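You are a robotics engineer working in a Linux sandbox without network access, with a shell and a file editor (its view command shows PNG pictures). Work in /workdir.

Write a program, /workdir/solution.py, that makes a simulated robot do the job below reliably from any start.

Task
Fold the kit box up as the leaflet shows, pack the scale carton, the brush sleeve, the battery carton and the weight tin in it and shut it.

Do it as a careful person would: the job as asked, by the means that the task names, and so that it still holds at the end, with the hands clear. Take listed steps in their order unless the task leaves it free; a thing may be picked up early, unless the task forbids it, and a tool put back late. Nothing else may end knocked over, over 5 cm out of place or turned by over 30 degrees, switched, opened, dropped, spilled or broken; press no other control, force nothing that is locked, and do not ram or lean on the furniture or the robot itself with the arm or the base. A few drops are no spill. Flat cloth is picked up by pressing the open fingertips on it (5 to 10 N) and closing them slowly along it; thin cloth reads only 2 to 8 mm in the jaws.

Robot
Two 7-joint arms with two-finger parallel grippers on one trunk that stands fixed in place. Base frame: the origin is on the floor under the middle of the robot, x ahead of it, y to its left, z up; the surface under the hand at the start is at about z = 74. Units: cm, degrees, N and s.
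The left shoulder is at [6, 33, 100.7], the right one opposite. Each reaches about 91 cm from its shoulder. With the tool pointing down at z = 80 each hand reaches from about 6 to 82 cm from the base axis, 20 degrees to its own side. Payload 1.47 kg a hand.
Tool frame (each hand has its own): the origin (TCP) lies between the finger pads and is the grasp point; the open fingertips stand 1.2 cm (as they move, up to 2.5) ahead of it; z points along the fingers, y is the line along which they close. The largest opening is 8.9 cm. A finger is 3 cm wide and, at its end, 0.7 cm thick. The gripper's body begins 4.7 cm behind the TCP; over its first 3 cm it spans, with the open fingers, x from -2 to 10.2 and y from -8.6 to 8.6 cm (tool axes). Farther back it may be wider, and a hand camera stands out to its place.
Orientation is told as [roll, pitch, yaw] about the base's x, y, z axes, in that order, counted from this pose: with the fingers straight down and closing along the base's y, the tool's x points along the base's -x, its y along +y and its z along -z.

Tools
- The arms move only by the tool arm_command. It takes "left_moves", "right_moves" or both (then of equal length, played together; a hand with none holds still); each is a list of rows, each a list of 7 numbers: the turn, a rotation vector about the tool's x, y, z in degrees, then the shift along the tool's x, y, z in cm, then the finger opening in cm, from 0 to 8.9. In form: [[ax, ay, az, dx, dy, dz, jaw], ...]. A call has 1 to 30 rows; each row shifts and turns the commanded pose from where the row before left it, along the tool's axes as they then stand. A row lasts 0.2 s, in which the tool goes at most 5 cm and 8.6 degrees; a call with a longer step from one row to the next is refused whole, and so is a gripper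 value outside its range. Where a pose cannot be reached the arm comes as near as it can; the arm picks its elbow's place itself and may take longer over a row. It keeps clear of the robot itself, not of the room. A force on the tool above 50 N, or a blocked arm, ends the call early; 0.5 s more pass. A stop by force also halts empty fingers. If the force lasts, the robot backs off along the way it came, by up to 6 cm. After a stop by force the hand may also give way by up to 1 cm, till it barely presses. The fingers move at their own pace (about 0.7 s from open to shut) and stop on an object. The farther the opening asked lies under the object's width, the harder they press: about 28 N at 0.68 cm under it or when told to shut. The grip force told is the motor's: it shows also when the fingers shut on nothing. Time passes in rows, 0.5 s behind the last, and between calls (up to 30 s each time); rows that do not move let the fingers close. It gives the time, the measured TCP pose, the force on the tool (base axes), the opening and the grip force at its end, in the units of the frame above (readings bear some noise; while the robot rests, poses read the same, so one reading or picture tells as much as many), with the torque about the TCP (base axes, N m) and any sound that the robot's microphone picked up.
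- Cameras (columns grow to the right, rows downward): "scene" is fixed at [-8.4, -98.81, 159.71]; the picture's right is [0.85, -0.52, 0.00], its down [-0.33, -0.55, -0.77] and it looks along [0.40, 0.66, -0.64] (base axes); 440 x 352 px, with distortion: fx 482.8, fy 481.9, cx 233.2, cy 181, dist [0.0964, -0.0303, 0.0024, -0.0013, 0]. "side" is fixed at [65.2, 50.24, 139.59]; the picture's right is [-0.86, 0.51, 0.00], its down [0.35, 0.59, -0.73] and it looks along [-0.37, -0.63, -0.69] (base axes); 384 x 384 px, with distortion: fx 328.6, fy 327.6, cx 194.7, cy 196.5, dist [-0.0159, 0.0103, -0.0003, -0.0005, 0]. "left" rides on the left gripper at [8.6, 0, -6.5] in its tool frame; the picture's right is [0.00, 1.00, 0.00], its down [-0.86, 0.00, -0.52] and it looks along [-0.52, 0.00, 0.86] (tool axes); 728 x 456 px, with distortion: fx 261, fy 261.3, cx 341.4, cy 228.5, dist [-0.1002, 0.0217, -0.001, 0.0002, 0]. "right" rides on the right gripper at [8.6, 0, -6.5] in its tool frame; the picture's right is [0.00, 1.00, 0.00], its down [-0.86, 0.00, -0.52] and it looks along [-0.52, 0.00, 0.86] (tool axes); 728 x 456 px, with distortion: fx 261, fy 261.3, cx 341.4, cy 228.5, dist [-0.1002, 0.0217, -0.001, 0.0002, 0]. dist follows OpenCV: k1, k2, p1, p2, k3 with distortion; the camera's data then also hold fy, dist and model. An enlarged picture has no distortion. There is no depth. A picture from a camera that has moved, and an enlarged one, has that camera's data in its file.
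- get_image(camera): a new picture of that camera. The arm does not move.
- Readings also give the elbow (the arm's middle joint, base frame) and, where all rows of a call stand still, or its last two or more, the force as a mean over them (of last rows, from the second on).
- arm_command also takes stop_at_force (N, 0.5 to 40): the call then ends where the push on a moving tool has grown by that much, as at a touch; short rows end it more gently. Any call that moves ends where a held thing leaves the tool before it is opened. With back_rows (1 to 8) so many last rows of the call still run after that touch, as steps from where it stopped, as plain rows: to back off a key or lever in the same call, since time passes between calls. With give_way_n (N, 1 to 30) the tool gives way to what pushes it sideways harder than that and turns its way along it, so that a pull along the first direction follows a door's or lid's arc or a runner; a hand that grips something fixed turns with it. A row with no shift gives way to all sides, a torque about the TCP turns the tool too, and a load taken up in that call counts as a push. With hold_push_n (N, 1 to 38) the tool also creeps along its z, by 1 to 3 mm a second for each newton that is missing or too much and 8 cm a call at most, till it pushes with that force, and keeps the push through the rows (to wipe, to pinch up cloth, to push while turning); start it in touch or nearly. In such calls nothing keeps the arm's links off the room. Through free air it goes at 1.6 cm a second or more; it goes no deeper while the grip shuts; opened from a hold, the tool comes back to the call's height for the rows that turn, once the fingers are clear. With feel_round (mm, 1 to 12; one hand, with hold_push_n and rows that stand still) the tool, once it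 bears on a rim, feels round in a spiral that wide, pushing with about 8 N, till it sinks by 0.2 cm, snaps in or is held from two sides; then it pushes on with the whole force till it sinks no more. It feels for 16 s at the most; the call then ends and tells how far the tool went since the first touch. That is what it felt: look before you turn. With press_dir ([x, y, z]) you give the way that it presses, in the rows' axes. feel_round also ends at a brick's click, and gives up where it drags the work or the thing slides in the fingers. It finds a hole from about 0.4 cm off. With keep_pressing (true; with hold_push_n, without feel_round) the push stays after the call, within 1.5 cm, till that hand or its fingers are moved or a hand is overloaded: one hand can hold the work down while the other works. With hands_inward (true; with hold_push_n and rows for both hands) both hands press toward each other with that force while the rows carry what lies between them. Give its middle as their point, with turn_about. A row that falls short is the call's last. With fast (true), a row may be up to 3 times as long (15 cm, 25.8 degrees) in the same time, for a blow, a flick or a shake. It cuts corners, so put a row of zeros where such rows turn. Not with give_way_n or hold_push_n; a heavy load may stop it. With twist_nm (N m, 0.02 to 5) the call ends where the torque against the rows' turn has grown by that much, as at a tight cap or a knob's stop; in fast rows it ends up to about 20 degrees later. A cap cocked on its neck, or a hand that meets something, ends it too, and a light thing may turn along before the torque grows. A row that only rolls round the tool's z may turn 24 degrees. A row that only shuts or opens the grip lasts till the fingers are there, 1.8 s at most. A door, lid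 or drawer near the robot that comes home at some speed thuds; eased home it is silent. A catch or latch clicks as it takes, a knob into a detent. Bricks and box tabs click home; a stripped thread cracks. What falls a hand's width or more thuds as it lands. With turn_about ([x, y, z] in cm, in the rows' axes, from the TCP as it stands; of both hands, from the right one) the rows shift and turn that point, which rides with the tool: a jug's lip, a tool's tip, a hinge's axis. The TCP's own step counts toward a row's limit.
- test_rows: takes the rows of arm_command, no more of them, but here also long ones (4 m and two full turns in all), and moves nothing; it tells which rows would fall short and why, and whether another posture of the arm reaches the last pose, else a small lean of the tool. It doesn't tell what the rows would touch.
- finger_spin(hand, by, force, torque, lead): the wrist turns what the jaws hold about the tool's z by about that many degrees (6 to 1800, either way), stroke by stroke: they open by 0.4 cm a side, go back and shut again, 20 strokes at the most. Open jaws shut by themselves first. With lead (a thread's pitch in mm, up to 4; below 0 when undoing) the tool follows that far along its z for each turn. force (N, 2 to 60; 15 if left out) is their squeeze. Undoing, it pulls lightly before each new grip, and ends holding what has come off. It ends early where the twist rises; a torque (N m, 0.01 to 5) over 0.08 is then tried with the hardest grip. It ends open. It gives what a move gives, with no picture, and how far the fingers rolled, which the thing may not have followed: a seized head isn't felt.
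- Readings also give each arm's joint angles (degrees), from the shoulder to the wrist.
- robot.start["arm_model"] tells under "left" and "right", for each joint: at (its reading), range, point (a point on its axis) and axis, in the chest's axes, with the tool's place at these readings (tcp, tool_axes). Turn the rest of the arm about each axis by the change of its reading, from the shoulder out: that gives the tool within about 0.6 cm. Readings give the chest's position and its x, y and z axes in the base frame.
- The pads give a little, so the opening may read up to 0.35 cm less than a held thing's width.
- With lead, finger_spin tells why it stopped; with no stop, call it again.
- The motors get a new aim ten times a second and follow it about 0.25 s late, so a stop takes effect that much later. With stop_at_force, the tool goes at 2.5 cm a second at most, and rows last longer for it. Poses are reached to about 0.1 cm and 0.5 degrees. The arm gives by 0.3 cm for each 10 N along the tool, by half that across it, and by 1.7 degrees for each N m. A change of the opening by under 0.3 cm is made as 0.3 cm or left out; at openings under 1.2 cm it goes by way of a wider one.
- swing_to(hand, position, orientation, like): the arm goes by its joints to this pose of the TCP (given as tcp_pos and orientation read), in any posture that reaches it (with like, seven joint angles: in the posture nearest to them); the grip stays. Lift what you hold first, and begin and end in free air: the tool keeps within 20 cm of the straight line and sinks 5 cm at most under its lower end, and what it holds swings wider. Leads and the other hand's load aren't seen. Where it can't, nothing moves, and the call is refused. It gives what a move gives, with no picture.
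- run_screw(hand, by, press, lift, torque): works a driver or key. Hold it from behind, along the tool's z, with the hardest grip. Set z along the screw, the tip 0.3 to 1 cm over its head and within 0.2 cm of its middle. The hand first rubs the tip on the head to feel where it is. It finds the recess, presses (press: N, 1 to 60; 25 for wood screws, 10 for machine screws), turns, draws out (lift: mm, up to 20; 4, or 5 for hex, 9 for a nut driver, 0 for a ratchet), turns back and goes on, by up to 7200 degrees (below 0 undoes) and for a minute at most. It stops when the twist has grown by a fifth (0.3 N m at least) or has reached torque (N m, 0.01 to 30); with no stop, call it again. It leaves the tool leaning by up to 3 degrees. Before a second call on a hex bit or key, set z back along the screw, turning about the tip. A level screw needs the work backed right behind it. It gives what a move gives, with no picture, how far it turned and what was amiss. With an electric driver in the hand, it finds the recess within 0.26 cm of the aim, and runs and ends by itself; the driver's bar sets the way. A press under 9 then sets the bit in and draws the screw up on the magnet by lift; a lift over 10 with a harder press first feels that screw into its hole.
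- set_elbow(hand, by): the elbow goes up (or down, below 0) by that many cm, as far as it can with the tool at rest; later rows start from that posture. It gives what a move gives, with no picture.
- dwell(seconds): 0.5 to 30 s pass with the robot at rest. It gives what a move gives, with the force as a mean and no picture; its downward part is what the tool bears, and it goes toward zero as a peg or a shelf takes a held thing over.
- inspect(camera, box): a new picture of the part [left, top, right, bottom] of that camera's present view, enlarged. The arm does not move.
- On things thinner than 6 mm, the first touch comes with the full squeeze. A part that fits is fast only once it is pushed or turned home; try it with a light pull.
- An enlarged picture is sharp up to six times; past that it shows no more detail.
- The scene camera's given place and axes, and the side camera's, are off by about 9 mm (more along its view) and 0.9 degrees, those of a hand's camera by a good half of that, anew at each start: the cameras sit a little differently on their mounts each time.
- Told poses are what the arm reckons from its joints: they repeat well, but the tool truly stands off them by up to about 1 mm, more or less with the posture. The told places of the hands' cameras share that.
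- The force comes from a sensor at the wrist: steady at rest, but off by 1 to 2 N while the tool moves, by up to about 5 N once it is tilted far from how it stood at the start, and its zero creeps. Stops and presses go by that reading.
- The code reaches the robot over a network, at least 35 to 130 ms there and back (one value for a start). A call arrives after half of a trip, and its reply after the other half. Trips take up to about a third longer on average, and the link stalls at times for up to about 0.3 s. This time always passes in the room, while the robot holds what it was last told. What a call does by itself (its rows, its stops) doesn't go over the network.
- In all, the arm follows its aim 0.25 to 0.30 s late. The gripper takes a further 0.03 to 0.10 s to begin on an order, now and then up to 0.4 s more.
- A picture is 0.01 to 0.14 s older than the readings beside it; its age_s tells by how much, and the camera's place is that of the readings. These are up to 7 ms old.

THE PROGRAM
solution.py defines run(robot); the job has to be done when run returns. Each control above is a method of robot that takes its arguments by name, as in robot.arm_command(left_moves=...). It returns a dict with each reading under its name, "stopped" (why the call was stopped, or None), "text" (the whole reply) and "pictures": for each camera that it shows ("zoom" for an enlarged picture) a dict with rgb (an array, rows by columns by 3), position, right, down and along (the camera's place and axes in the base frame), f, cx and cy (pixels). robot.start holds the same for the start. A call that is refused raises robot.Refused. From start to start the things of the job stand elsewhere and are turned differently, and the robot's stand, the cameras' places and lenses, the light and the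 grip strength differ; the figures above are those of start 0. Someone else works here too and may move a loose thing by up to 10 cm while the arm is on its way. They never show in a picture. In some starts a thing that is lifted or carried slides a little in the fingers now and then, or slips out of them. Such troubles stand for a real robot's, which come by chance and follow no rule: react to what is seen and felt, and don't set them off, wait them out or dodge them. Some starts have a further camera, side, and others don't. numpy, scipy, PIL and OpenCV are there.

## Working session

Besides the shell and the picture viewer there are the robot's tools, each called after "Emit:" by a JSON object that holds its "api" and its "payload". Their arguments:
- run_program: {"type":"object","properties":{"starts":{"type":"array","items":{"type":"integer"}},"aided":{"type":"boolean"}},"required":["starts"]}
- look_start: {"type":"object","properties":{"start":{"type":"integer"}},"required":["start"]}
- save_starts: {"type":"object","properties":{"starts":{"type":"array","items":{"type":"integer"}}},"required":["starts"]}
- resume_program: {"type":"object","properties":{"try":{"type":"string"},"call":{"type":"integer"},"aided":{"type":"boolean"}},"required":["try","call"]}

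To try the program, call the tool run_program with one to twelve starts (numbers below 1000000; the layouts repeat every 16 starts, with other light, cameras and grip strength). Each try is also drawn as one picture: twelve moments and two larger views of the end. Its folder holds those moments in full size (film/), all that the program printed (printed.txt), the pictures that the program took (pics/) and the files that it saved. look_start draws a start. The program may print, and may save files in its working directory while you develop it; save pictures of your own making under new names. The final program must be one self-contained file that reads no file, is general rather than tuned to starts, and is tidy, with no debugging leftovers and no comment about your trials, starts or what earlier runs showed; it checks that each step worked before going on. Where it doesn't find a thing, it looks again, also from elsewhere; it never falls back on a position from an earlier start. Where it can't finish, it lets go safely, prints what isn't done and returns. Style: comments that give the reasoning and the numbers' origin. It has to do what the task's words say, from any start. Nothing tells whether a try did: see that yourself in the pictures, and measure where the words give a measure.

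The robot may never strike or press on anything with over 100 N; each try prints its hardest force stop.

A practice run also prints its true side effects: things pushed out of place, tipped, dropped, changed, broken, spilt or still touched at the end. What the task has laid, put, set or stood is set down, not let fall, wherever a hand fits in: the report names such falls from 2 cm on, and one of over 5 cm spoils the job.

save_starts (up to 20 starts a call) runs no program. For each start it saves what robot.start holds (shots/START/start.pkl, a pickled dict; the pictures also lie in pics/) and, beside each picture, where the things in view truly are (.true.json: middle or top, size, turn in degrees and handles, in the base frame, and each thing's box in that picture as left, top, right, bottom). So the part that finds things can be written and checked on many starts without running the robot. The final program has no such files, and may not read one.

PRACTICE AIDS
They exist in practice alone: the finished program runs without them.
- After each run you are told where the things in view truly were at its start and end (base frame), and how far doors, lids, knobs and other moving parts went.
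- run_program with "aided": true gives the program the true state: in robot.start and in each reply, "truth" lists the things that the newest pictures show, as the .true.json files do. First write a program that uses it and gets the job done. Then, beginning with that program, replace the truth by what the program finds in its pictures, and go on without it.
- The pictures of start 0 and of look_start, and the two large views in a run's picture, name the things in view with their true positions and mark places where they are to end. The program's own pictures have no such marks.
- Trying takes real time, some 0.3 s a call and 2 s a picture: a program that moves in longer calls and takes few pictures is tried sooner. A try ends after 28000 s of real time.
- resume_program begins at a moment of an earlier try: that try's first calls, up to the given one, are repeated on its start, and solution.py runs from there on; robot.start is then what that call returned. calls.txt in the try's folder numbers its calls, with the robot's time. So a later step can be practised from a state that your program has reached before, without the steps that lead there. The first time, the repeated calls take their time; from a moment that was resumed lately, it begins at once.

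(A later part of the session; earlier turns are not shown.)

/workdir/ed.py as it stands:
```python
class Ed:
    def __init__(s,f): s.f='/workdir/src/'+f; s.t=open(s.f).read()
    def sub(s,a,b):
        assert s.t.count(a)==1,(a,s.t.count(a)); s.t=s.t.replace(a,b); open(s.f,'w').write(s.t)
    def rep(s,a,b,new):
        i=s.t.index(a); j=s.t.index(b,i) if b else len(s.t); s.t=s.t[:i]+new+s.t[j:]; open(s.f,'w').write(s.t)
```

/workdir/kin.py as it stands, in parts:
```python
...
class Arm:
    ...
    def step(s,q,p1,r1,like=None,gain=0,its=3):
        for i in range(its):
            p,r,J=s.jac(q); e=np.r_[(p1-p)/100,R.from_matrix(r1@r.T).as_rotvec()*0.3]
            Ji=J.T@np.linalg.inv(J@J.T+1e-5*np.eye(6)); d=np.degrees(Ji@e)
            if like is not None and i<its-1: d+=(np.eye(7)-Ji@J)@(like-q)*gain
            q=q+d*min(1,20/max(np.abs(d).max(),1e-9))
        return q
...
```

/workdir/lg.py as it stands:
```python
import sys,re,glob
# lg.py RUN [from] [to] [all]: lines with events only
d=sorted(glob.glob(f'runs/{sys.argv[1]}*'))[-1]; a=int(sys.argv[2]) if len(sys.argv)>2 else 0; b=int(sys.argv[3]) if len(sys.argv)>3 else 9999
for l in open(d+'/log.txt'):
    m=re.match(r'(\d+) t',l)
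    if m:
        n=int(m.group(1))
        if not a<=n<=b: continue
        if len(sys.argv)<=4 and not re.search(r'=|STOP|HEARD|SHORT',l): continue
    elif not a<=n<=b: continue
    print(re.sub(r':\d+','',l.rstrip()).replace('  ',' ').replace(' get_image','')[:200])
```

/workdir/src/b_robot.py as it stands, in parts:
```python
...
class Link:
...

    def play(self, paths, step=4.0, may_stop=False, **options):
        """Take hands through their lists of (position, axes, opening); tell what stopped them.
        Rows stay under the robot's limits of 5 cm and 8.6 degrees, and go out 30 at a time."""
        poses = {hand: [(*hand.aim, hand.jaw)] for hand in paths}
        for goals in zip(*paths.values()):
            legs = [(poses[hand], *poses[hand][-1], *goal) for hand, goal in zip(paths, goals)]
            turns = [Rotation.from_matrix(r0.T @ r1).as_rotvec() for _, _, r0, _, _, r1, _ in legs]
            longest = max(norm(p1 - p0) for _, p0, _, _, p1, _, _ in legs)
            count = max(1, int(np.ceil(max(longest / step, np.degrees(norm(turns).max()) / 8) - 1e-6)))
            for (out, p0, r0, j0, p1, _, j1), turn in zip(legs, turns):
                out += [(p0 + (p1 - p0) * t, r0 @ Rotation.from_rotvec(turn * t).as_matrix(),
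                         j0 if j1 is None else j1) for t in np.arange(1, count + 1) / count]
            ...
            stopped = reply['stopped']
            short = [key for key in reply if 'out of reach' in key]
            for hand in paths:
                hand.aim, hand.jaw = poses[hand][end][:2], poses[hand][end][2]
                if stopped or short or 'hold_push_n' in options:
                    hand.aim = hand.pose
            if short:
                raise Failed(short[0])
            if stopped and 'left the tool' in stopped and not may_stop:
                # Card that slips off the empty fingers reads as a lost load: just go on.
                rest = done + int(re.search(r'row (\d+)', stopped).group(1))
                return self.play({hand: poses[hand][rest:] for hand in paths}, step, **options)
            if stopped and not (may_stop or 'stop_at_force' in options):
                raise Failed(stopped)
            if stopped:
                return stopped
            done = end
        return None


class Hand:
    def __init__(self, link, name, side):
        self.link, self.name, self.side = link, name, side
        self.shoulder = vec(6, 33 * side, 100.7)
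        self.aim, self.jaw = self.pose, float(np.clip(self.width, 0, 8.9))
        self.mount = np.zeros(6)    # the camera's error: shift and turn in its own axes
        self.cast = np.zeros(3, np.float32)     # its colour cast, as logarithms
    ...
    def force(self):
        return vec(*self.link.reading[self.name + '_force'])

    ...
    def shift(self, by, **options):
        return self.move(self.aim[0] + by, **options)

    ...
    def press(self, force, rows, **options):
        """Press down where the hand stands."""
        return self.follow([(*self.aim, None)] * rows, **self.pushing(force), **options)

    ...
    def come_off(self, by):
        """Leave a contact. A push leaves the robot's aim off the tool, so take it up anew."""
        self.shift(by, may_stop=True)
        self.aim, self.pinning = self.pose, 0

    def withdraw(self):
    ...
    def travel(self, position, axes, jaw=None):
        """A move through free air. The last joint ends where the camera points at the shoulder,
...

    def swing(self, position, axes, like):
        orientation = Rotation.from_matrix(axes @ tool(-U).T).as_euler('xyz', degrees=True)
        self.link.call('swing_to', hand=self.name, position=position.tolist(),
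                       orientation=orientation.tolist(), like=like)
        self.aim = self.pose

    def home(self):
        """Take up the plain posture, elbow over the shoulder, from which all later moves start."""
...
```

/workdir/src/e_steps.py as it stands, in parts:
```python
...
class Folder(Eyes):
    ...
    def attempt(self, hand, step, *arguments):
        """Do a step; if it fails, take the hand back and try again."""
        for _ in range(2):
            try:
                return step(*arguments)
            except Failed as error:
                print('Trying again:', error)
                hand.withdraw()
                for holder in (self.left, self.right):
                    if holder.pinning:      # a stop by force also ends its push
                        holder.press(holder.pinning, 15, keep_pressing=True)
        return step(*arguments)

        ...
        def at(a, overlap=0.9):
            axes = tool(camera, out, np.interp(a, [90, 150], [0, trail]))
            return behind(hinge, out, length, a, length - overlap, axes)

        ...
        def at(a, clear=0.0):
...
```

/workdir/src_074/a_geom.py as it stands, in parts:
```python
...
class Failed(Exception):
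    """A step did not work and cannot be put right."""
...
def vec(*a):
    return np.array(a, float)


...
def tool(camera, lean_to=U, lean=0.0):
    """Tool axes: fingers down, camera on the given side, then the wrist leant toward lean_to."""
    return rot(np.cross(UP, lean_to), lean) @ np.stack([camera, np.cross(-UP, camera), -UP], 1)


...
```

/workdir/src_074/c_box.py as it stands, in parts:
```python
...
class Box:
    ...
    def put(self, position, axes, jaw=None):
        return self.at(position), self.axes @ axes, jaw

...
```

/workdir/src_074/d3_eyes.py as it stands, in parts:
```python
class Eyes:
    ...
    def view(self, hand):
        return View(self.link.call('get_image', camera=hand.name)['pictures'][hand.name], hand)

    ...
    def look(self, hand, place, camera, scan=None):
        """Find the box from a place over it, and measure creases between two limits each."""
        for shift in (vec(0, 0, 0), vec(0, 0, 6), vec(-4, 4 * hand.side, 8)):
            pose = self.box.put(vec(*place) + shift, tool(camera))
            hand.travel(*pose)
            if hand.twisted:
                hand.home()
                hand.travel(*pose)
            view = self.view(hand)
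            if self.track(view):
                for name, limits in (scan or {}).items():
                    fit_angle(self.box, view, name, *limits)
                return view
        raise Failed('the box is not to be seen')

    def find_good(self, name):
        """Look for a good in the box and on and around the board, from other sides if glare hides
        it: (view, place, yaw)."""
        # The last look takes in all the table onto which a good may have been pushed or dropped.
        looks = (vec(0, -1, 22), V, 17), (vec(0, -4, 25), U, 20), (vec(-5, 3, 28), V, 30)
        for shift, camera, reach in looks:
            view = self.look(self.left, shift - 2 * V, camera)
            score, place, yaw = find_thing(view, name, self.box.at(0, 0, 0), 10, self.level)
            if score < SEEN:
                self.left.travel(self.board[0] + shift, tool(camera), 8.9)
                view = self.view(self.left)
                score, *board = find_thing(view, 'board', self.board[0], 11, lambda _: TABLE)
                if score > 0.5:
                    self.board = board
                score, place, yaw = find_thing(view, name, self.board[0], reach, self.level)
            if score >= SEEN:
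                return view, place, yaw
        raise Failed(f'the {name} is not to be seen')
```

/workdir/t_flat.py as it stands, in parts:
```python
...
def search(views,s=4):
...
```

View /workdir/runs/078_start214/film.png

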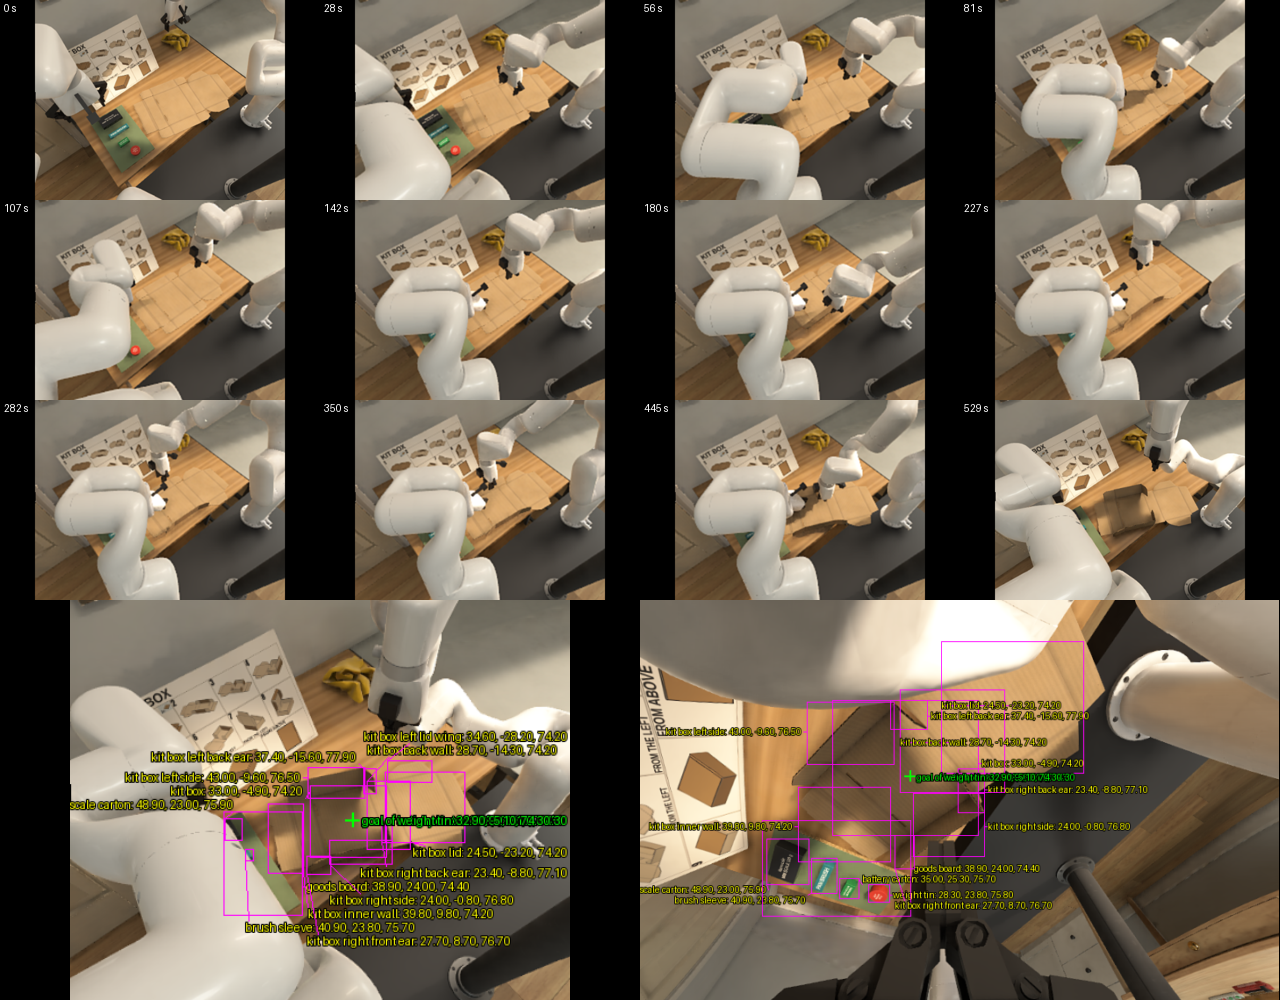

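```bash
cd /workdir; python3 lg.py 078_start214 80 145 all | cut -c1-210; grep -n "STOP\|SHORT" runs/078_start214/log.txt | cut -c1-230
```

```text
80 t119 view
 see 80 0.30 at 39.2,-8.0,-2.1
81 t126 hold L(0.1 4.6 12.0) F(0 1 -0) w0.0 J[25 6 14 137 81 34 -124]
82 t126 hold L(-0.1 4.6 12.0) F(0 1 -0) w0.0 J[25 6 14 137 80 34 -123]
83 t130 hold L(-0.0 4.6 3.6) F(0 1 0) w0.0 J[28 20 11 134 94 32 -141]
84 t133 hold L(0.0 4.6 3.0) F(-9 9 34) w0.0 J[28 22 11 133 95 33 -144]
85 t135 hold L(-0.0 4.6 3.0) F(-3 4 36) w0.0 J[27 22 11 133 97 33 -146]
86 t137 look R(-2.9 -8.1 18.0) F(0 -0 -0) w0.0 J[-2 -24 30 146 14 56 110]
87 t139 look R(-3.0 -7.9 18.0) F(-0 -0 -0) w0.0 J[-2 -24 30 146 14 56 110]
88 t139 view
 see 88 0.34 at 39.3,-8.0,-2.4
89 t142 look R(-3.1 -7.9 18.0) F(0 -0 -0) w0.0 J[-2 -24 30 146 14 56 110]
90 t142 look R(-3.0 -8.0 17.9) F(0 0 0) w0.0 J[-2 -24 30 145 14 57 111]
91 t142 view
 see 91 0.34 at 39.3,-8.0,-2.4
92 t146 stroke R(-13.9 -3.1 8.6) F(0 -0 0) w4.0 J[11 -28 47 164 27 36 126]
93 t147 stroke R(-13.8 -3.0 8.6) F(-0 -0 -0) w4.0 J[12 -29 47 164 27 36 126]
94 t148 stroke R(-13.8 -2.8 2.9) F(0 0 0) w4.0 J[-1 -12 59 166 18 18 133]
95 t149 stroke R(-13.9 -2.9 2.6) F(-2 -3 9) w4.03 J[-2 -12 60 166 17 17 134]
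96 t153 stroke R(-12.9 -2.9 2.6) F(-14 0 8) w4.32 J[-6 -9 61 165 14 18 134]
97 t157 stroke R(-12.0 -3.1 4.7) F(-11 -1 1) w4.22 J[0 -15 54 164 20 24 127]
98 t160 stroke R(-11.3 -3.1 6.0) F(-10 -2 4) w4.22 J[1 -18 52 162 21 28 125]
99 t161 stroke R(-13.4 -3.0 6.1) F(0 -0 -0) w4.0 J[7 -22 52 165 26 28 126]
100 t162 stroke R(-13.5 -2.9 7.0) F(-0 -0 -0) w4.0 J[8 -24 50 165 27 31 125]
101 t164 look R(-3.1 -7.9 18.0) F(0 -0 0) w4.0 J[-3 -25 32 146 15 57 109]
102 t165 look R(-2.9 -8.0 18.1) F(0 -0 -0) w4.0 J[-4 -25 31 146 15 57 110]
103 t165 view
 see 103 0.30 at 39.6,-8.0,-0.9
104 t169 stroke R(-13.8 -3.0 8.6) F(0 -0 0) w4.0 J[10 -29 47 164 28 36 123]
105 t169 stroke R(-13.8 -3.0 8.6) F(0 -0 0) w4.0 J[10 -29 47 165 28 35 122]
106 t171 stroke R(-13.8 -3.0 3.0) F(0 -0 -0) w4.0 J[-1 -13 59 167 20 17 129]
107 t173 stroke R(-13.8 -3.0 2.7) F(-0 -2 4) w4.0 J[-3 -12 61 167 19 16 130]
108 t175 stroke R(-12.9 -3.0 2.7) F(-5 -4 12) w4.13 J[-7 -10 62 166 16 17 131]
109 t180 stroke R(-11.7 -3.1 5.5) F(-4 0 -1) w4.06 J[0 -18 54 164 22 25 124]
110 t185 stroke R(-10.0 -3.1 7.2) F(-2 0 -2) w4.03 J[-0 -19 51 161 22 29 122]
111 t186 stroke R(-13.8 -3.1 7.2) F(0 0 -0) w4.0 J[8 -26 50 166 29 31 122]
112 t187 stroke R(-13.8 -3.0 8.2) F(0 -0 0) w4.0 J[10 -29 48 165 29 34 122]
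113 t189 look R(-3.0 -8.1 18.0) F(0 0 -0) w4.0 J[-5 -24 32 145 15 57 108]
114 t190 look R(-3.0 -8.0 18.0) F(0 0 -0) w4.0 J[-5 -24 32 145 15 56 108]
115 t190 view
 see 115 0.30 at 39.7,-8.0,-1.0
116 t193 push_over R(-17.0 -2.9 9.6) F(0 -0 -0) w0.0 J[13 -33 46 163 32 46 120]
117 t194 push_over R(-16.9 -3.0 9.6) F(0 -0 -0) w0.0 J[13 -33 45 163 33 46 120]
118 t195 push_over R(-16.9 -3.0 2.6) F(0 0 0) w0.0 J[4 -14 56 166 29 24 124]
119 t199 push_over R(-11.2 -3.1 6.2) F(-3 -1 -1) w0.0 J[-2 -15 51 159 22 33 120]
120 t202 push_over R(-6.8 -3.0 5.0) F(-11 -2 9) w0.0 J[-12 -3 52 153 6 29 126]
121 t215 push_over dwell L(-0.1 4.6 3.0) F(1 2 35) w0.0 J[27 22 11 133 98 33 -146] R(-6.6 -3.1 5.0) F(-8 -1 5) w0.0 J[-12 -3 52 153 5 29 126]
122 t217 push_over R(-10.7 -3.0 5.4) F(-1 0 -0) w0.0 J[-4 -12 52 159 20 30 121]
123 t218 push_over R(-12.7 -3.1 5.4) F(0 0 -0) w0.0 J[0 -16 51 161 25 31 120]
124 t219 push_over R(-12.8 -3.0 11.4) F(0 0 0) w0.0 J[5 -29 44 158 28 48 117]
125 t221 look R(-3.0 -8.1 17.9) F(0 -0 0) w0.0 J[-7 -24 34 145 16 57 107]
126 t222 look R(-3.0 -8.0 17.9) F(0 0 0) w0.0 J[-7 -24 34 144 16 57 107]
127 t222 view
 see 127 0.27 at 39.8,-8.0,-0.9
 angle near side 85 (5.3) true None
128 t226 look R(3.1 -7.9 18.1) F(0 0 0) w0.0 J[-12 -11 35 135 8 55 109]
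129 t227 look R(3.0 -8.1 18.0) F(0 -0 0) w0.0 J[-12 -11 35 135 8 55 109]
130 t227 view
 see 130 0.27 at 39.7,-8.0,-0.9
131 t230 stroke R(13.9 -3.1 8.5) F(0 0 -0) w4.0 J[-5 28 32 109 -14 54 124]
132 t231 stroke R(13.9 -3.0 8.7) F(0 -0 0) w4.0 J[-5 28 32 109 -14 54 125]
133 t232 stroke R(13.8 -3.0 3.1) F(0 0 0) w4.0 J[-4 34 30 110 -19 48 128]
134 t233 stroke R(14.1 -3.0 2.6) F(1 -1 5) w4.03 J[-4 34 30 110 -20 47 128]
135 t236 stroke R(13.0 -3.0 2.7) F(10 1 3) w4.19 J[-4 32 30 113 -20 44 129]
136 t238 stroke R(12.9 -3.0 2.7) F(-0 -0 1) w4.0 J[-4 32 30 113 -20 44 129] STOP row 3 (left hand): the force on the tool passed its limit at 50 N (the readings
137 t239 stroke R(13.9 -3.0 2.7) F(0 0 0) w4.0 J[-3 33 29 111 -20 45 128]
138 t240 stroke R(13.9 -3.0 3.7) F(0 -0 -0) w4.0 J[-4 32 30 111 -19 46 128]
139 t242 look R(3.0 -8.0 17.9) F(-0 -0 -0) w4.0 J[-12 -11 36 135 8 55 109]
140 t242 look R(3.1 -7.9 18.0) F(0 -0 0) w4.0 J[-12 -11 36 135 8 55 109]
141 t242 view
 see 141 0.28 at 39.6,-8.0,-1.6
142 t246 stroke R(14.0 -3.0 8.6) F(0 -0 -0) w4.0 J[-7 28 34 109 -16 54 126]
143 t246 stroke R(13.8 -3.0 8.6) F(-0 -0 -0) w4.0 J[-7 28 34 109 -16 54 126]
144 t248 stroke R(13.9 -3.0 3.0) F(0 0 0) w4.0 J[-4 34 31 110 -19 47 128]
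145 t250 stroke R(14.2 -3.0 2.6) F(1 -1 5) w4.03 J[-4 34 30 110 -20 46 128]
152:136 t238 stroke:983  R(12.9 -3.0 2.7) F(-0 -0 1) w4.0 J[-4 32 30 113 -20 44 129] STOP row 3 (left hand): the force on the tool passed its limit at 50 N (the readings
250:223 t410 sweep_ear:1068  R(8.5 -12.6 3.6) F(0 -0 -0) w0.0 J[-24 2 42 153 18 28 108] STOP row 11 (right hand): touch
252:225 t420 sweep_ear:1070  R(8.5 -9.7 4.0) F(1 -1 -1) w0.0 J[-20 1 44 155 10 20 120] STOP row 5 (left hand): the force on the tool passed its limit at 50 N (the readings
297:261 t516 look:803  R(-3.0 -4.5 20.0) F(0 -0 0) w0.0 J[165 -116 -44 135 -76 140 -175] SHORT row 7 (row 7: joint 2, 7 at its end (1 is at the shoulder); short by 0.7 cm and 6.0 degrees)
301:264 t519 look:803  R(-2.8 -4.2 23.0) F(0 -0 0) w0.0 J[174 -116 -36 130 -75 147 -175] SHORT row 1 (row 1: joint 1, 2, 7 at its end (1 is at the shoulder); short by 0.4 cm and 3.0 degrees)
305:267 t522 look:803  R(-2.8 -4.3 25.9) F(0 -0 -0) w0.0 J[175 -110 -34 126 -71 146 -175] SHORT row 1 (row 1: joint 1, 7 at its end (1 is at the shoulder); short by 0.8 cm and 5.0 degrees)
312:273 t529 stand_clear:1497  R(2.5 -8.7 28.6) F(0 -0 0) w0.0 J[175 -111 -23 123 -65 156 -176] SHORT row 2 (row 2: the arm would meet the robot's body; short by 0.5 cm and 0.0 degrees)
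```

```bash
cd /workdir; python3 - <<'E'
from ed import Ed
e=Ed('b_robot.py')
e.sub('''    def play(self, paths, step=4.0, may_stop=False, **options):
        """Take hands through their lists of (position, axes, opening); tell what stopped them.
        Rows stay under the robot's limits of 5 cm and 8.6 degrees, and go out 30 at a time."""
''','''    def play(self, paths, step=4.0, may_stop=False, resume=True, **options):
        """Take hands through their lists of (position, axes, opening); tell what stopped them.
        Rows stay under the robot's limits of 5 cm and 8.6 degrees, and go out 30 at a time."""
        for hand in (self.left, self.right):
            if hand.pinning and hand not in paths and hand.force[2] < hand.pinning / 2:
                hand.press(hand.pinning, 15, keep_pressing=True)    # an overload has ended its push
''')
e.rep("            if stopped and 'left the tool' in stopped","            done = end\n",'''            if stopped:
                # Card that slips off the empty fingers reads as a lost load, and a jolt may overload
                # the hand that pins the box. Neither says that the way is blocked: go on, once.
                row = re.search(r'row (\\d+)', stopped)
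                jolt = not any(hand.name + ' hand' in stopped for hand in paths)
                if resume and row and (jolt or 'left the tool' in stopped and not may_stop):
                    rest = {hand: poses[hand][done + int(row.group(1)):] for hand in paths}
                    return self.play(rest, step, may_stop, False, **options)
                if may_stop or 'stop_at_force' in options:
                    return stopped
                raise Failed(stopped)
''')
e.sub('''    def swing(self, position, axes, like):''','''    def hover(self, position, axes):
        """Travel with the empty hand, and arrive in a posture from which to work."""
        try:
            self.travel(position, axes)
            if not self.twisted:
                return
        except Failed:
            pass    # a joint at its end
        self.home()
        self.travel(position, axes)

    def swing(self, position, axes, like):''')
e=Ed('d3_eyes.py')
e.rep("            pose = self.box.put(vec(*place) + shift, tool(camera))\n","            view = self.view(hand)\n            if self.track","            hand.hover(self.box.at(vec(*place) + shift), self.box.axes @ tool(camera))\n")
e.sub("                self.left.travel(self.board[0] + shift, tool(camera), 8.9)\n","                self.left.home()    # with a good in the hand, the arm has no such way to untwist\n                self.left.travel(self.board[0] + shift, tool(camera))\n")
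e=Ed('e_steps.py')
e.rep("                for holder in (self.left, self.right):","        return step(*arguments)\n\n    # ---- holding","")
E
sed -n 20,85p src/b_robot.py; sed -n 38,55p src/e_steps.py; grep -ho "STOP.*" runs/0[67]*/log.txt | sed 's/row [0-9]*/row N/' | sort | uniq -c
```

```text
    def dwell(self, seconds):
        self.call('dwell', seconds=seconds)

    def play(self, paths, step=4.0, may_stop=False, resume=True, **options):
        """Take hands through their lists of (position, axes, opening); tell what stopped them.
        Rows stay under the robot's limits of 5 cm and 8.6 degrees, and go out 30 at a time."""
        for hand in (self.left, self.right):
            if hand.pinning and hand not in paths and hand.force[2] < hand.pinning / 2:
                hand.press(hand.pinning, 15, keep_pressing=True)    # an overload has ended its push
        poses = {hand: [(*hand.aim, hand.jaw)] for hand in paths}
        for goals in zip(*paths.values()):
            legs = [(poses[hand], *poses[hand][-1], *goal) for hand, goal in zip(paths, goals)]
            turns = [Rotation.from_matrix(r0.T @ r1).as_rotvec() for _, _, r0, _, _, r1, _ in legs]
            longest = max(norm(p1 - p0) for _, p0, _, _, p1, _, _ in legs)
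            count = max(1, int(np.ceil(max(longest / step, np.degrees(norm(turns).max()) / 8) - 1e-6)))
            for (out, p0, r0, j0, p1, _, j1), turn in zip(legs, turns):
                out += [(p0 + (p1 - p0) * t, r0 @ Rotation.from_rotvec(turn * t).as_matrix(),
                         j0 if j1 is None else j1) for t in np.arange(1, count + 1) / count]
        done, total = 0, len(next(iter(poses.values()))) - 1
        while done < total:
            end = min(done + 30, total)
            moves = {hand.name + '_moves': [
                [*map(float, Rotation.from_matrix(r0.T @ r1).as_rotvec(degrees=True)),
                 *map(float, r0.T @ (p1 - p0)), float(jaw)]
                for (p0, r0, _), (p1, r1, jaw) in zip(poses[hand][done:end], poses[hand][done + 1:])]
                for hand in paths}
            reply = self.call('arm_command', **moves, **options)
            stopped = reply['stopped']
            short = [key for key in reply if 'out of reach' in key]
            for hand in paths:
                hand.aim, hand.jaw = poses[hand][end][:2], poses[hand][end][2]
                if stopped or short or 'hold_push_n' in options:
                    hand.aim = hand.pose
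            if short:
                raise Failed(short[0])
            if stopped:
                # Card that slips off the empty fingers reads as a lost load, and a jolt may overload
                # the hand that pins the box. Neither says that the way is blocked: go on, once.
                row = re.search(r'row (\d+)', stopped)
                jolt = not any(hand.name + ' hand' in stopped for hand in paths)
                if resume and row and (jolt or 'left the tool' in stopped and not may_stop):
                    rest = {hand: poses[hand][done + int(row.group(1)):] for hand in paths}
                    return self.play(rest, step, may_stop, False, **options)
                if may_stop or 'stop_at_force' in options:
                    return stopped
                raise Failed(stopped)
            done = end
        return None


class Hand:
    def __init__(self, link, name, side):
        self.link, self.name, self.side = link, name, side
        self.shoulder = vec(6, 33 * side, 100.7)
        self.aim, self.jaw = self.pose, float(np.clip(self.width, 0, 8.9))
        self.mount = np.zeros(6)    # the camera's error: shift and turn in its own axes
        self.cast = np.zeros(3, np.float32)     # its colour cast, as logarithms
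        self.pinning = 0    # the force with which it is to keep the box pinned

    @property
    def pose(self):
        reading = self.link.reading
        turn = Rotation.from_euler('xyz', reading[self.name + '_orientation'], degrees=True)
        return vec(*reading[self.name + '_tcp_pos']), turn.as_matrix() @ tool(-U)

    @property

class Folder(Eyes):
    """The steps of the leaflet. Each begins with a look and raises Failed if it did not work."""

    def attempt(self, hand, step, *arguments):
        """Do a step; if it fails, take the hand back and try again."""
        for _ in range(2):
            try:
                return step(*arguments)
            except Failed as error:
                print('Trying again:', error)
                hand.withdraw()
        return step(*arguments)

    # ---- holding and moving the box

    def hold(self, hand, point, axes, force=35):
        """Pin the box with shut fingers. The hand keeps pressing while the other one works: with
      1 STOP row N (left hand): the force on the tool passed its limit at 50 N (the reading
      3 STOP row N (left hand): the force on the tool passed its limit at 50 N (the readings
      8 STOP row N (left hand): the held thing left the tool
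     88 STOP row N (left hand): touch
      1 STOP row N (right hand): touch
```

```bash
cd /workdir; python3 - <<'E'
from ed import Ed
e=Ed('b_robot.py')
e.sub("may_stop=False, resume=True, **options","may_stop=False, resumes=2, **options")
e.sub("is blocked: go on, once.","is blocked: go on.")
e.sub("if resume and row and","if resumes and row and")
e.sub("may_stop, False, **options)","may_stop, resumes - 1, **options)")
e.sub("""        self.shift(by, may_stop=True)
        self.aim, self.pinning = self.pose, 0
""","""        self.pinning = 0
        self.shift(by, may_stop=True)
        self.aim = self.pose
""")
E
./mk2.sh
```

```text
(no output)
```

Emit:
{"api": "run_program", "payload": {"starts": [214,213,230,211,212]}}

```text
start 214: the program ran to its end; ended at 1275 s after 652 calls; force stops 0; side effects: none; picture: runs/079_start214/film.png
truly, at the start (base frame, cm): kit box middle [35.8, -7.3, 74.1], turned 166.0 degrees; scale carton middle [48.4, 22.2, 75.9], turned -92.0 degrees; kit box inside top [35.8, -7.4, 74.3], turned 166.0 degrees; brush sleeve middle [40.4, 22.4, 75.7], turned -92.0 degrees; battery carton middle [34.5, 23.6, 75.7], turned -92.0 degrees; weight tin middle [27.9, 21.9, 75.8], turned -92.0 degrees; duster middle [71.8, -39.8, 76.1], its own corners [[65.7, -42.5, 74.1], [62.3, -34.9, 74.4], [73.2, -44.9, 78.2], [77.3, -48.2, 74.1]], 21% lying open; kit box left back ear middle [45.3, -20.1, 74.1], turned to 0.0 degrees (shut 90.0, open 0.0); kit box left lid wing middle [41.9, -29.8, 74.1], turned to 0.0 degrees (shut 90.0, open 0.0); kit box left side middle [47.8, -10.2, 74.1], turned to 0.0 degrees (shut 90.0, open 0.0); goods board middle [38.4, 22.5, 74.4], turned -92.0 degrees; leaflet middle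 [68.8, 4.4, 87.3], turned -87.0 degrees; kit box inner wall middle [39.7, 8.5, 74.1], turned to -0.0 degrees (shut 90.0, open 0.0); kit box lid middle [31.0, -26.8, 74.1], turned to -0.0 degrees (shut 90.0, open 0.0); kit box left front ear middle [50.2, -0.2, 74.1], turned to -0.0 degrees (shut 90.0, open 0.0); kit box back wall middle [33.4, -17.3, 74.1], turned to -0.0 degrees (shut 90.0, open 0.0)
truly, at the end (base frame, cm): kit box middle [39.0, 2.2, 74.1], turned 180.0 degrees; scale carton middle [35.3, 2.1, 75.3], turned -90.0 degrees; kit box inside top [39.0, 2.1, 74.3], turned 180.0 degrees; brush sleeve middle [40.9, 1.9, 75.1], turned -90.0 degrees; battery carton middle [44.9, -1.0, 75.1], turned 180.0 degrees; weight tin middle [44.8, 4.0, 75.2], turned 178.0 degrees; goods board middle [38.4, 22.5, 74.4], turned -92.0 degrees; kit box wall top middle [39.1, 9.6, 79.4], turned to 91.7 degrees (shut 90.0, open 0.0); kit box front wall middle [39.1, 9.9, 76.8], turned to 89.5 degrees (shut 90.0, open 0.0); kit box lid flap middle [39.1, 8.8, 77.4], turned to 87.8 degrees (shut 90.0, open 0.0); kit box inner wall middle [39.1, 9.2, 76.8], turned to 87.5 degrees (shut 90.0, open 0.0); kit box right front ear middle [32.3, 9.6, 76.8], turned to 89.6 degrees (shut 90.0, open 0.0); kit box left front ear middle [45.8, 9.5, 76.8], turned to 89.6 degrees (shut 90.0, open 0.0); kit box back wall middle [39.0, -5.5, 76.8], turned to 87.6 degrees (shut 90.0, open 0.0); kit box right back ear middle [32.2, -5.1, 76.8], turned to 89.5 degrees (shut 90.0, open 0.0); kit box lid middle [39.0, 1.5, 79.5], turned to 91.9 degrees (shut 90.0, open 0.0)
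truly, parts that move: kit box left back ear turns from 90 (shut) to 0 (open) degrees: 0 at the start, -13.7 to 145 on the way, 85.6 at the end; kit box left lid wing turns from 90 (shut) to 0 (open) degrees: 0 at the start, 0 to 150.5 on the way, 89.8 at the end; kit box left side turns from 90 (shut) to 0 (open) degrees: 0 at the start, 0 to 141.2 on the way, 89.5 at the end; kit box inner wall turns from 90 (shut) to 0 (open) degrees: -0 at the start, -3.2 to 121.6 on the way, 87.5 at the end; kit box lid turns from 90 (shut) to 0 (open) degrees: -0 at the start, -0.4 to 91.9 on the way, 91.9 at the end; kit box left front ear turns from 90 (shut) to 0 (open) degrees: -0 at the start, -13.7 to 139.9 on the way, 89.6 at the end; kit box back wall turns from 90 (shut) to 0 (open) degrees: -0 at the start, -1.3 to 89.9 on the way, 87.6 at the end; kit box lid flap turns from 90 (shut) to 0 (open) degrees: 0 at the start, 0 to 119.5 on the way, 87.8 at the end
The box is folded, packed and shut.

start 213: the program ran to its end; ended at 1283 s after 671 calls; force stops 0; side effects: none; picture: runs/079_start213/film.png
truly, at the start (base frame, cm): kit box middle [39.7, -18.9, 74.1], turned 173.0 degrees; scale carton middle [56.1, 9.9, 75.9], turned -100.0 degrees; kit box inside top [39.7, -19.0, 74.3], turned 173.0 degrees; brush sleeve middle [48.3, 11.3, 75.7], turned -100.0 degrees; battery carton middle [42.5, 13.4, 75.7], turned -100.0 degrees; weight tin middle [35.8, 12.5, 75.8], turned -100.0 degrees; kit box left back ear middle [50.7, -30.5, 74.1], turned to 0.0 degrees (shut 90.0, open 0.0); kit box left side middle [51.9, -20.4, 74.1], turned to 0.0 degrees (shut 90.0, open 0.0); kit box left lid wing middle [48.4, -40.5, 74.1], turned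 to 0.0 degrees (shut 90.0, open 0.0); leaflet middle [76.3, -12.6, 87.3], turned -96.0 degrees; kit box back wall middle [38.4, -29.1, 74.1], turned to -0.0 degrees (shut 90.0, open 0.0); goods board middle [46.3, 11.7, 74.4], turned -100.0 degrees; kit box left front ear middle [53.1, -10.2, 74.1], turned to -0.0 degrees (shut 90.0, open 0.0); kit box lid middle [37.3, -38.8, 74.1], turned to 0.0 degrees (shut 90.0, open 0.0); kit box front wall middle [40.9, -8.6, 74.1], turned to -0.0 degrees (shut 90.0, open 0.0); kit box wall top middle [41.3, -5.6, 74.1], turned to -0.0 degrees (shut 90.0, open 0.0)
truly, at the end (base frame, cm): kit box middle [42.5, -9.5, 74.1], turned 175.0 degrees; scale carton middle [38.8, -9.4, 75.3], turned -95.0 degrees; kit box inside top [42.5, -9.7, 74.3], turned 175.0 degrees; brush sleeve middle [44.6, -10.0, 75.1], turned -94.0 degrees; battery carton middle [48.2, -13.3, 75.1], turned 175.0 degrees; weight tin middle [48.3, -8.1, 75.2], turned 164.0 degrees; kit box back wall middle [41.9, -17.2, 76.8], turned to 89.6 degrees (shut 90.0, open 0.0); kit box right back ear middle [35.2, -16.3, 76.8], turned to 89.6 degrees (shut 90.0, open 0.0); kit box left back ear middle [48.7, -17.4, 76.8], turned to 89.6 degrees (shut 90.0, open 0.0); kit box lid middle [42.5, -10.0, 79.2], turned to 92.4 degrees (shut 90.0, open 0.0); kit box right lid wing middle [33.3, -9.1, 77.2], turned to 90.2 degrees (shut 90.0, open 0.0); kit box right side middle [32.9, -8.7, 76.8], turned to 89.5 degrees (shut 90.0, open 0.0); goods board middle [46.3, 11.7, 74.4], turned -100.0 degrees; kit box left lid wing middle [51.7, -10.5, 77.2], turned to 89.6 degrees (shut 90.0, open 0.0); kit box left side middle [52.2, -10.3, 76.8], turned to 89.5 degrees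 (shut 90.0, open 0.0); kit box wall top middle [43.1, -2.2, 79.4], turned to 91.0 degrees (shut 90.0, open 0.0)
truly, parts that move: kit box left back ear turns from 90 (shut) to 0 (open) degrees: 0 at the start, -11.8 to 144.9 on the way, 89.6 at the end; kit box left side turns from 90 (shut) to 0 (open) degrees: 0 at the start, 0 to 140.3 on the way, 89.5 at the end; kit box left lid wing turns from 90 (shut) to 0 (open) degrees: 0 at the start, 0 to 150.1 on the way, 89.6 at the end; kit box back wall turns from 90 (shut) to 0 (open) degrees: -0 at the start, -0.2 to 90 on the way, 89.6 at the end; kit box left front ear turns from 90 (shut) to 0 (open) degrees: -0 at the start, -11.8 to 141.5 on the way, 89.6 at the end; kit box lid turns from 90 (shut) to 0 (open) degrees: 0 at the start, -0.4 to 92.4 on the way, 92.4 at the end; kit box front wall turns from 90 (shut) to 0 (open) degrees: -0 at the start, -0 to 90.5 on the way, 89.5 at the end; kit box wall top turns from 90 (shut) to 0 (open) degrees: -0 at the start, -0 to 92.6 on the way, 91 at the end
Trying again: the battery carton is not in the hand
Trying again: the weight tin is not in the hand
Trying again: the weight tin has moved
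The box is folded, packed and shut.

start 230: the program ran to its end; ended at 1277 s after 664 calls; force stops 0; side effects: none; picture: runs/079_start230/film.png
truly, at the start (base frame, cm): kit box middle [35.8, -7.3, 74.1], turned 166.0 degrees; scale carton middle [48.4, 22.2, 75.9], turned -92.0 degrees; kit box inside top [35.8, -7.4, 74.3], turned 166.0 degrees; brush sleeve middle [40.4, 22.4, 75.7], turned -92.0 degrees; battery carton middle [34.5, 23.6, 75.7], turned -92.0 degrees; weight tin middle [27.9, 21.9, 75.8], turned -92.0 degrees; kit box left lid wing middle [41.9, -29.8, 74.1], turned to 0.0 degrees (shut 90.0, open 0.0); duster middle [71.8, -39.8, 76.1], its own corners [[65.7, -42.5, 74.1], [62.3, -34.9, 74.4], [73.2, -44.9, 78.2], [77.3, -48.2, 74.1]], 21% lying open; kit box left back ear middle [45.3, -20.1, 74.1], turned to 0.0 degrees (shut 90.0, open 0.0); goods board middle [38.4, 22.5, 74.4], turned -92.0 degrees; kit box left side middle [47.8, -10.2, 74.1], turned to 0.0 degrees (shut 90.0, open 0.0); kit box lid middle [31.0, -26.8, 74.1], turned to -0.0 degrees (shut 90.0, open 0.0); kit box lid flap middle [28.8, -35.9, 74.1], turned to 0.0 degrees (shut 90.0, open 0.0); kit box back wall middle [33.4, -17.3, 74.1], turned to -0.0 degrees (shut 90.0, open 0.0); kit box left front ear middle [50.2, -0.2, 74.1], turned to -0.0 degrees (shut 90.0, open 0.0); kit box inner wall middle [39.7, 8.5, 74.1], turned to -0.0 degrees (shut 90.0, open 0.0)
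truly, at the end (base frame, cm): kit box middle [38.6, 2.1, 74.1], turned 179.0 degrees; scale carton middle [34.9, 1.8, 75.3], turned -90.0 degrees; kit box inside top [38.6, 1.9, 74.3], turned 179.0 degrees; brush sleeve middle [40.6, 2.0, 75.1], turned -90.0 degrees; battery carton middle [44.4, -1.3, 75.1], turned -180.0 degrees; goods board middle [38.4, 22.5, 74.4], turned -92.0 degrees; kit box wall top middle [38.7, 9.5, 79.4], turned to 91.7 degrees (shut 90.0, open 0.0); kit box front wall middle [38.7, 9.8, 76.8], turned to 89.5 degrees (shut 90.0, open 0.0); kit box inner wall middle [38.7, 9.1, 76.8], turned to 87.5 degrees (shut 90.0, open 0.0); kit box lid flap middle [38.7, 8.6, 77.0], turned to 86.4 degrees (shut 90.0, open 0.0); kit box right front ear middle [32.0, 9.6, 76.8], turned to 89.6 degrees (shut 90.0, open 0.0); kit box left front ear middle [45.5, 9.3, 76.8], turned to 89.6 degrees (shut 90.0, open 0.0); kit box back wall middle [38.5, -5.6, 76.8], turned to 87.7 degrees (shut 90.0, open 0.0); kit box right back ear middle [31.7, -5.1, 76.8], turned to 89.5 degrees (shut 90.0, open 0.0); kit box left back ear middle [45.2, -5.3, 76.8], turned to 89.5 degrees (shut 90.0, open 0.0); kit box lid middle [38.6, 1.4, 79.3], turned to 93.3 degrees (shut 90.0, open 0.0)
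truly, parts that move: kit box left lid wing turns from 90 (shut) to 0 (open) degrees: 0 at the start, 0 to 149.4 on the way, 89.2 at the end; kit box left back ear turns from 90 (shut) to 0 (open) degrees: 0 at the start, -12.8 to 144.9 on the way, 89.5 at the end; kit box left side turns from 90 (shut) to 0 (open) degrees: 0 at the start, 0 to 140.8 on the way, 89.5 at the end; kit box lid turns from 90 (shut) to 0 (open) degrees: -0 at the start, -0.4 to 93.3 on the way, 93.3 at the end; kit box lid flap turns from 90 (shut) to 0 (open) degrees: 0 at the start, 0 to 119.4 on the way, 86.4 at the end; kit box back wall turns from 90 (shut) to 0 (open) degrees: -0 at the start, -1.1 to 90.4 on the way, 87.7 at the end; kit box left front ear turns from 90 (shut) to 0 (open) degrees: -0 at the start, -12.9 to 140.8 on the way, 89.6 at the end; kit box inner wall turns from 90 (shut) to 0 (open) degrees: -0 at the start, -3.4 to 122.3 on the way, 87.5 at the end
The box is folded, packed and shut.

start 211: the program ran to its end; ended at 1261 s after 642 calls; force stops 0; side effects: none; picture: runs/079_start211/film.png
truly, at the start (base frame, cm): kit box middle [45.6, -14.4, 74.1], turned 151.0 degrees; scale carton middle [43.8, 17.3, 75.9], turned 85.0 degrees; kit box inside top [45.6, -14.5, 74.3], turned 151.0 degrees; brush sleeve middle [51.8, 16.6, 75.7], turned 85.0 degrees; battery carton middle [57.7, 15.1, 75.7], turned 85.0 degrees; weight tin middle [64.3, 16.5, 75.8], turned 85.0 degrees; kit box left back ear middle [51.4, -29.3, 74.1], turned to 0.0 degrees (shut 90.0, open 0.0); kit box left side middle [56.4, -20.4, 74.1], turned to -0.0 degrees (shut 90.0, open 0.0); kit box back wall middle [40.6, -23.4, 74.1], turned to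 -0.0 degrees (shut 90.0, open 0.0); kit box left lid wing middle [45.4, -37.7, 74.1], turned to 0.0 degrees (shut 90.0, open 0.0); kit box lid middle [35.8, -31.9, 74.1], turned to -0.0 degrees (shut 90.0, open 0.0); kit box left front ear middle [61.4, -11.4, 74.1], turned to -0.0 degrees (shut 90.0, open 0.0); kit box front wall middle [50.7, -5.4, 74.1], turned to -0.0 degrees (shut 90.0, open 0.0); kit box wall top middle [52.1, -2.8, 74.1], turned to -0.0 degrees (shut 90.0, open 0.0); goods board middle [53.8, 16.4, 74.4], turned 85.0 degrees; kit box right back ear middle [29.9, -17.3, 74.1], turned to 0.0 degrees (shut 90.0, open 0.0)
truly, at the end (base frame, cm): kit box middle [50.6, -3.9, 74.1], turned 177.0 degrees; scale carton middle [46.7, -4.2, 75.3], turned 88.0 degrees; kit box inside top [50.6, -4.1, 74.3], turned 177.0 degrees; brush sleeve middle [52.4, -4.3, 75.1], turned 88.0 degrees; kit box right back ear middle [43.5, -11.0, 76.8], turned to 89.5 degrees (shut 90.0, open 0.0); kit box back wall middle [50.3, -11.7, 76.8], turned to 87.6 degrees (shut 90.0, open 0.0); goods board middle [53.8, 16.4, 74.4], turned 85.0 degrees; kit box right lid wing middle [41.5, -3.9, 77.4], turned to 91.6 degrees (shut 90.0, open 0.0); kit box lid middle [50.6, -4.6, 79.4], turned to 92.5 degrees (shut 90.0, open 0.0); kit box right side middle [41.0, -3.5, 76.8], turned to 89.5 degrees (shut 90.0, open 0.0); kit box right front ear middle [44.2, 3.7, 76.8], turned to 89.6 degrees (shut 90.0, open 0.0); kit box left back ear middle [57.0, -11.6, 76.8], turned to 89.5 degrees (shut 90.0, open 0.0); kit box wall top middle [51.0, 3.4, 79.4], turned to 91.2 degrees (shut 90.0, open 0.0); kit box front wall middle [51.0, 3.8, 76.8], turned to 89.5 degrees (shut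 90.0, open 0.0); kit box inner wall middle [50.9, 3.0, 76.8], turned to 88.0 degrees (shut 90.0, open 0.0); kit box lid flap middle [50.9, 2.6, 77.2], turned to 87.2 degrees (shut 90.0, open 0.0)
truly, parts that move: kit box left back ear turns from 90 (shut) to 0 (open) degrees: 0 at the start, -13 to 145.6 on the way, 89.5 at the end; kit box left side turns from 90 (shut) to 0 (open) degrees: -0 at the start, -0 to 140.9 on the way, 89.5 at the end; kit box back wall turns from 90 (shut) to 0 (open) degrees: -0 at the start, -0.2 to 89.7 on the way, 87.6 at the end; kit box left lid wing turns from 90 (shut) to 0 (open) degrees: 0 at the start, 0 to 151.9 on the way, 90.7 at the end; kit box lid turns from 90 (shut) to 0 (open) degrees: -0 at the start, -0.4 to 92.5 on the way, 92.5 at the end; kit box left front ear turns from 90 (shut) to 0 (open) degrees: -0 at the start, -13 to 138.9 on the way, 89.6 at the end; kit box front wall turns from 90 (shut) to 0 (open) degrees: -0 at the start, -0 to 90.5 on the way, 89.5 at the end; kit box wall top turns from 90 (shut) to 0 (open) degrees: -0 at the start, -0 to 92.8 on the way, 91.2 at the end
The box is folded, packed and shut.

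start 212: the program ran to its end; ended at 581 s after 277 calls; force stops 1, the hardest at 50 N; side effects: none; picture: runs/079_start212/film.png
truly, at the start (base frame, cm): kit box middle [46.3, -10.5, 74.1], turned 176.0 degrees; scale carton middle [60.2, 17.2, 75.9], turned -97.0 degrees; kit box inside top [46.3, -10.6, 74.3], turned 176.0 degrees; brush sleeve middle [52.2, 18.2, 75.7], turned -97.0 degrees; battery carton middle [46.4, 19.9, 75.7], turned -97.0 degrees; weight tin middle [39.7, 18.7, 75.8], turned -97.0 degrees; kit box back wall middle [45.6, -20.8, 74.1], turned to -0.0 degrees (shut 90.0, open 0.0); kit box right side middle [34.0, -9.6, 74.1], turned to 0.0 degrees (shut 90.0, open 0.0); kit box front wall middle [47.0, -0.2, 74.1], turned to -0.0 degrees (shut 90.0, open 0.0); kit box left side middle [58.6, -11.3, 74.1], turned to 0.0 degrees (shut 90.0, open 0.0); kit box wall top middle [47.2, 2.8, 74.1], turned to -0.0 degrees (shut 90.0, open 0.0); kit box right back ear middle [33.4, -19.9, 74.1], turned to 0.0 degrees (shut 90.0, open 0.0); kit box right front ear middle [34.7, 0.6, 74.1], turned to -0.0 degrees (shut 90.0, open 0.0); kit box left back ear middle [57.9, -21.5, 74.1], turned to 0.0 degrees (shut 90.0, open 0.0); kit box inner wall middle [47.4, 5.7, 74.1], turned to -0.0 degrees (shut 90.0, open 0.0); kit box left front ear middle [59.3, -1.1, 74.1], turned to -0.0 degrees (shut 90.0, open 0.0)
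truly, at the end (base frame, cm): kit box middle [46.9, -12.9, 74.2], turned 174.0 degrees; scale carton middle [60.2, 17.2, 75.9], turned -97.0 degrees; kit box inside top [46.9, -13.0, 74.3], turned 174.0 degrees; brush sleeve middle [52.2, 18.2, 75.7], turned -97.0 degrees; battery carton middle [46.4, 19.9, 75.7], turned -97.0 degrees; weight tin middle [39.7, 18.7, 75.8], turned -97.0 degrees; kit box right back ear middle [39.2, -19.6, 77.0], turned to 85.3 degrees (shut 90.0, open 0.0); kit box right lid wing middle [33.5, -32.0, 74.2], turned to 0.8 degrees (shut 90.0, open 0.0); kit box lid middle [44.7, -32.9, 74.1], turned to 0.0 degrees (shut 90.0, open 0.0); kit box back wall middle [45.8, -23.1, 74.2], turned to -0.0 degrees (shut 90.0, open 0.0); kit box left back ear middle [53.0, -21.2, 77.1], turned to 85.0 degrees (shut 90.0, open 0.0); kit box right side middle [37.2, -11.8, 76.8], turned to 86.5 degrees (shut 90.0, open 0.0); kit box lid flap middle [43.7, -42.2, 74.2], turned to 0.0 degrees (shut 90.0, open 0.0); goods board middle [50.2, 18.4, 74.4], turned -97.0 degrees; kit box left lid wing middle [55.8, -34.4, 74.2], turned to 0.1 degrees (shut 90.0, open 0.0); kit box inner wall middle [47.9, -4.3, 80.0], turned to 71.9 degrees (shut 90.0, open 0.0)
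truly, parts that move: kit box back wall turns from 90 (shut) to 0 (open) degrees: -0 at the start, -0 to 1.5 on the way, -0 at the end; kit box right side turns from 90 (shut) to 0 (open) degrees: 0 at the start, 0 to 144.5 on the way, 86.5 at the end; kit box front wall turns from 90 (shut) to 0 (open) degrees: -0 at the start, -0 to 90.5 on the way, 51.2 at the end; kit box left side turns from 90 (shut) to 0 (open) degrees: 0 at the start, 0 to 141.2 on the way, 84.5 at the end; kit box wall top turns from 90 (shut) to 0 (open) degrees: -0 at the start, -0 to 58 on the way, 32.3 at the end; kit box right back ear turns from 90 (shut) to 0 (open) degrees: 0 at the start, -23.2 to 145 on the way, 85.3 at the end; kit box right front ear turns from 90 (shut) to 0 (open) degrees: -0 at the start, -23.2 to 141.5 on the way, 84.5 at the end; kit box left back ear turns from 90 (shut) to 0 (open) degrees: 0 at the start, -13.5 to 144.8 on the way, 85 at the end
Trying again: right hand out of reach, approached as far as the arm can
Stopped because the robot refuses a call: it found no way there; nothing moved. Not done: fold the tray; fold the lid; pack the scale carton; pack the brush sleeve; pack the battery carton; pack the weight tin; shut the lid
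```

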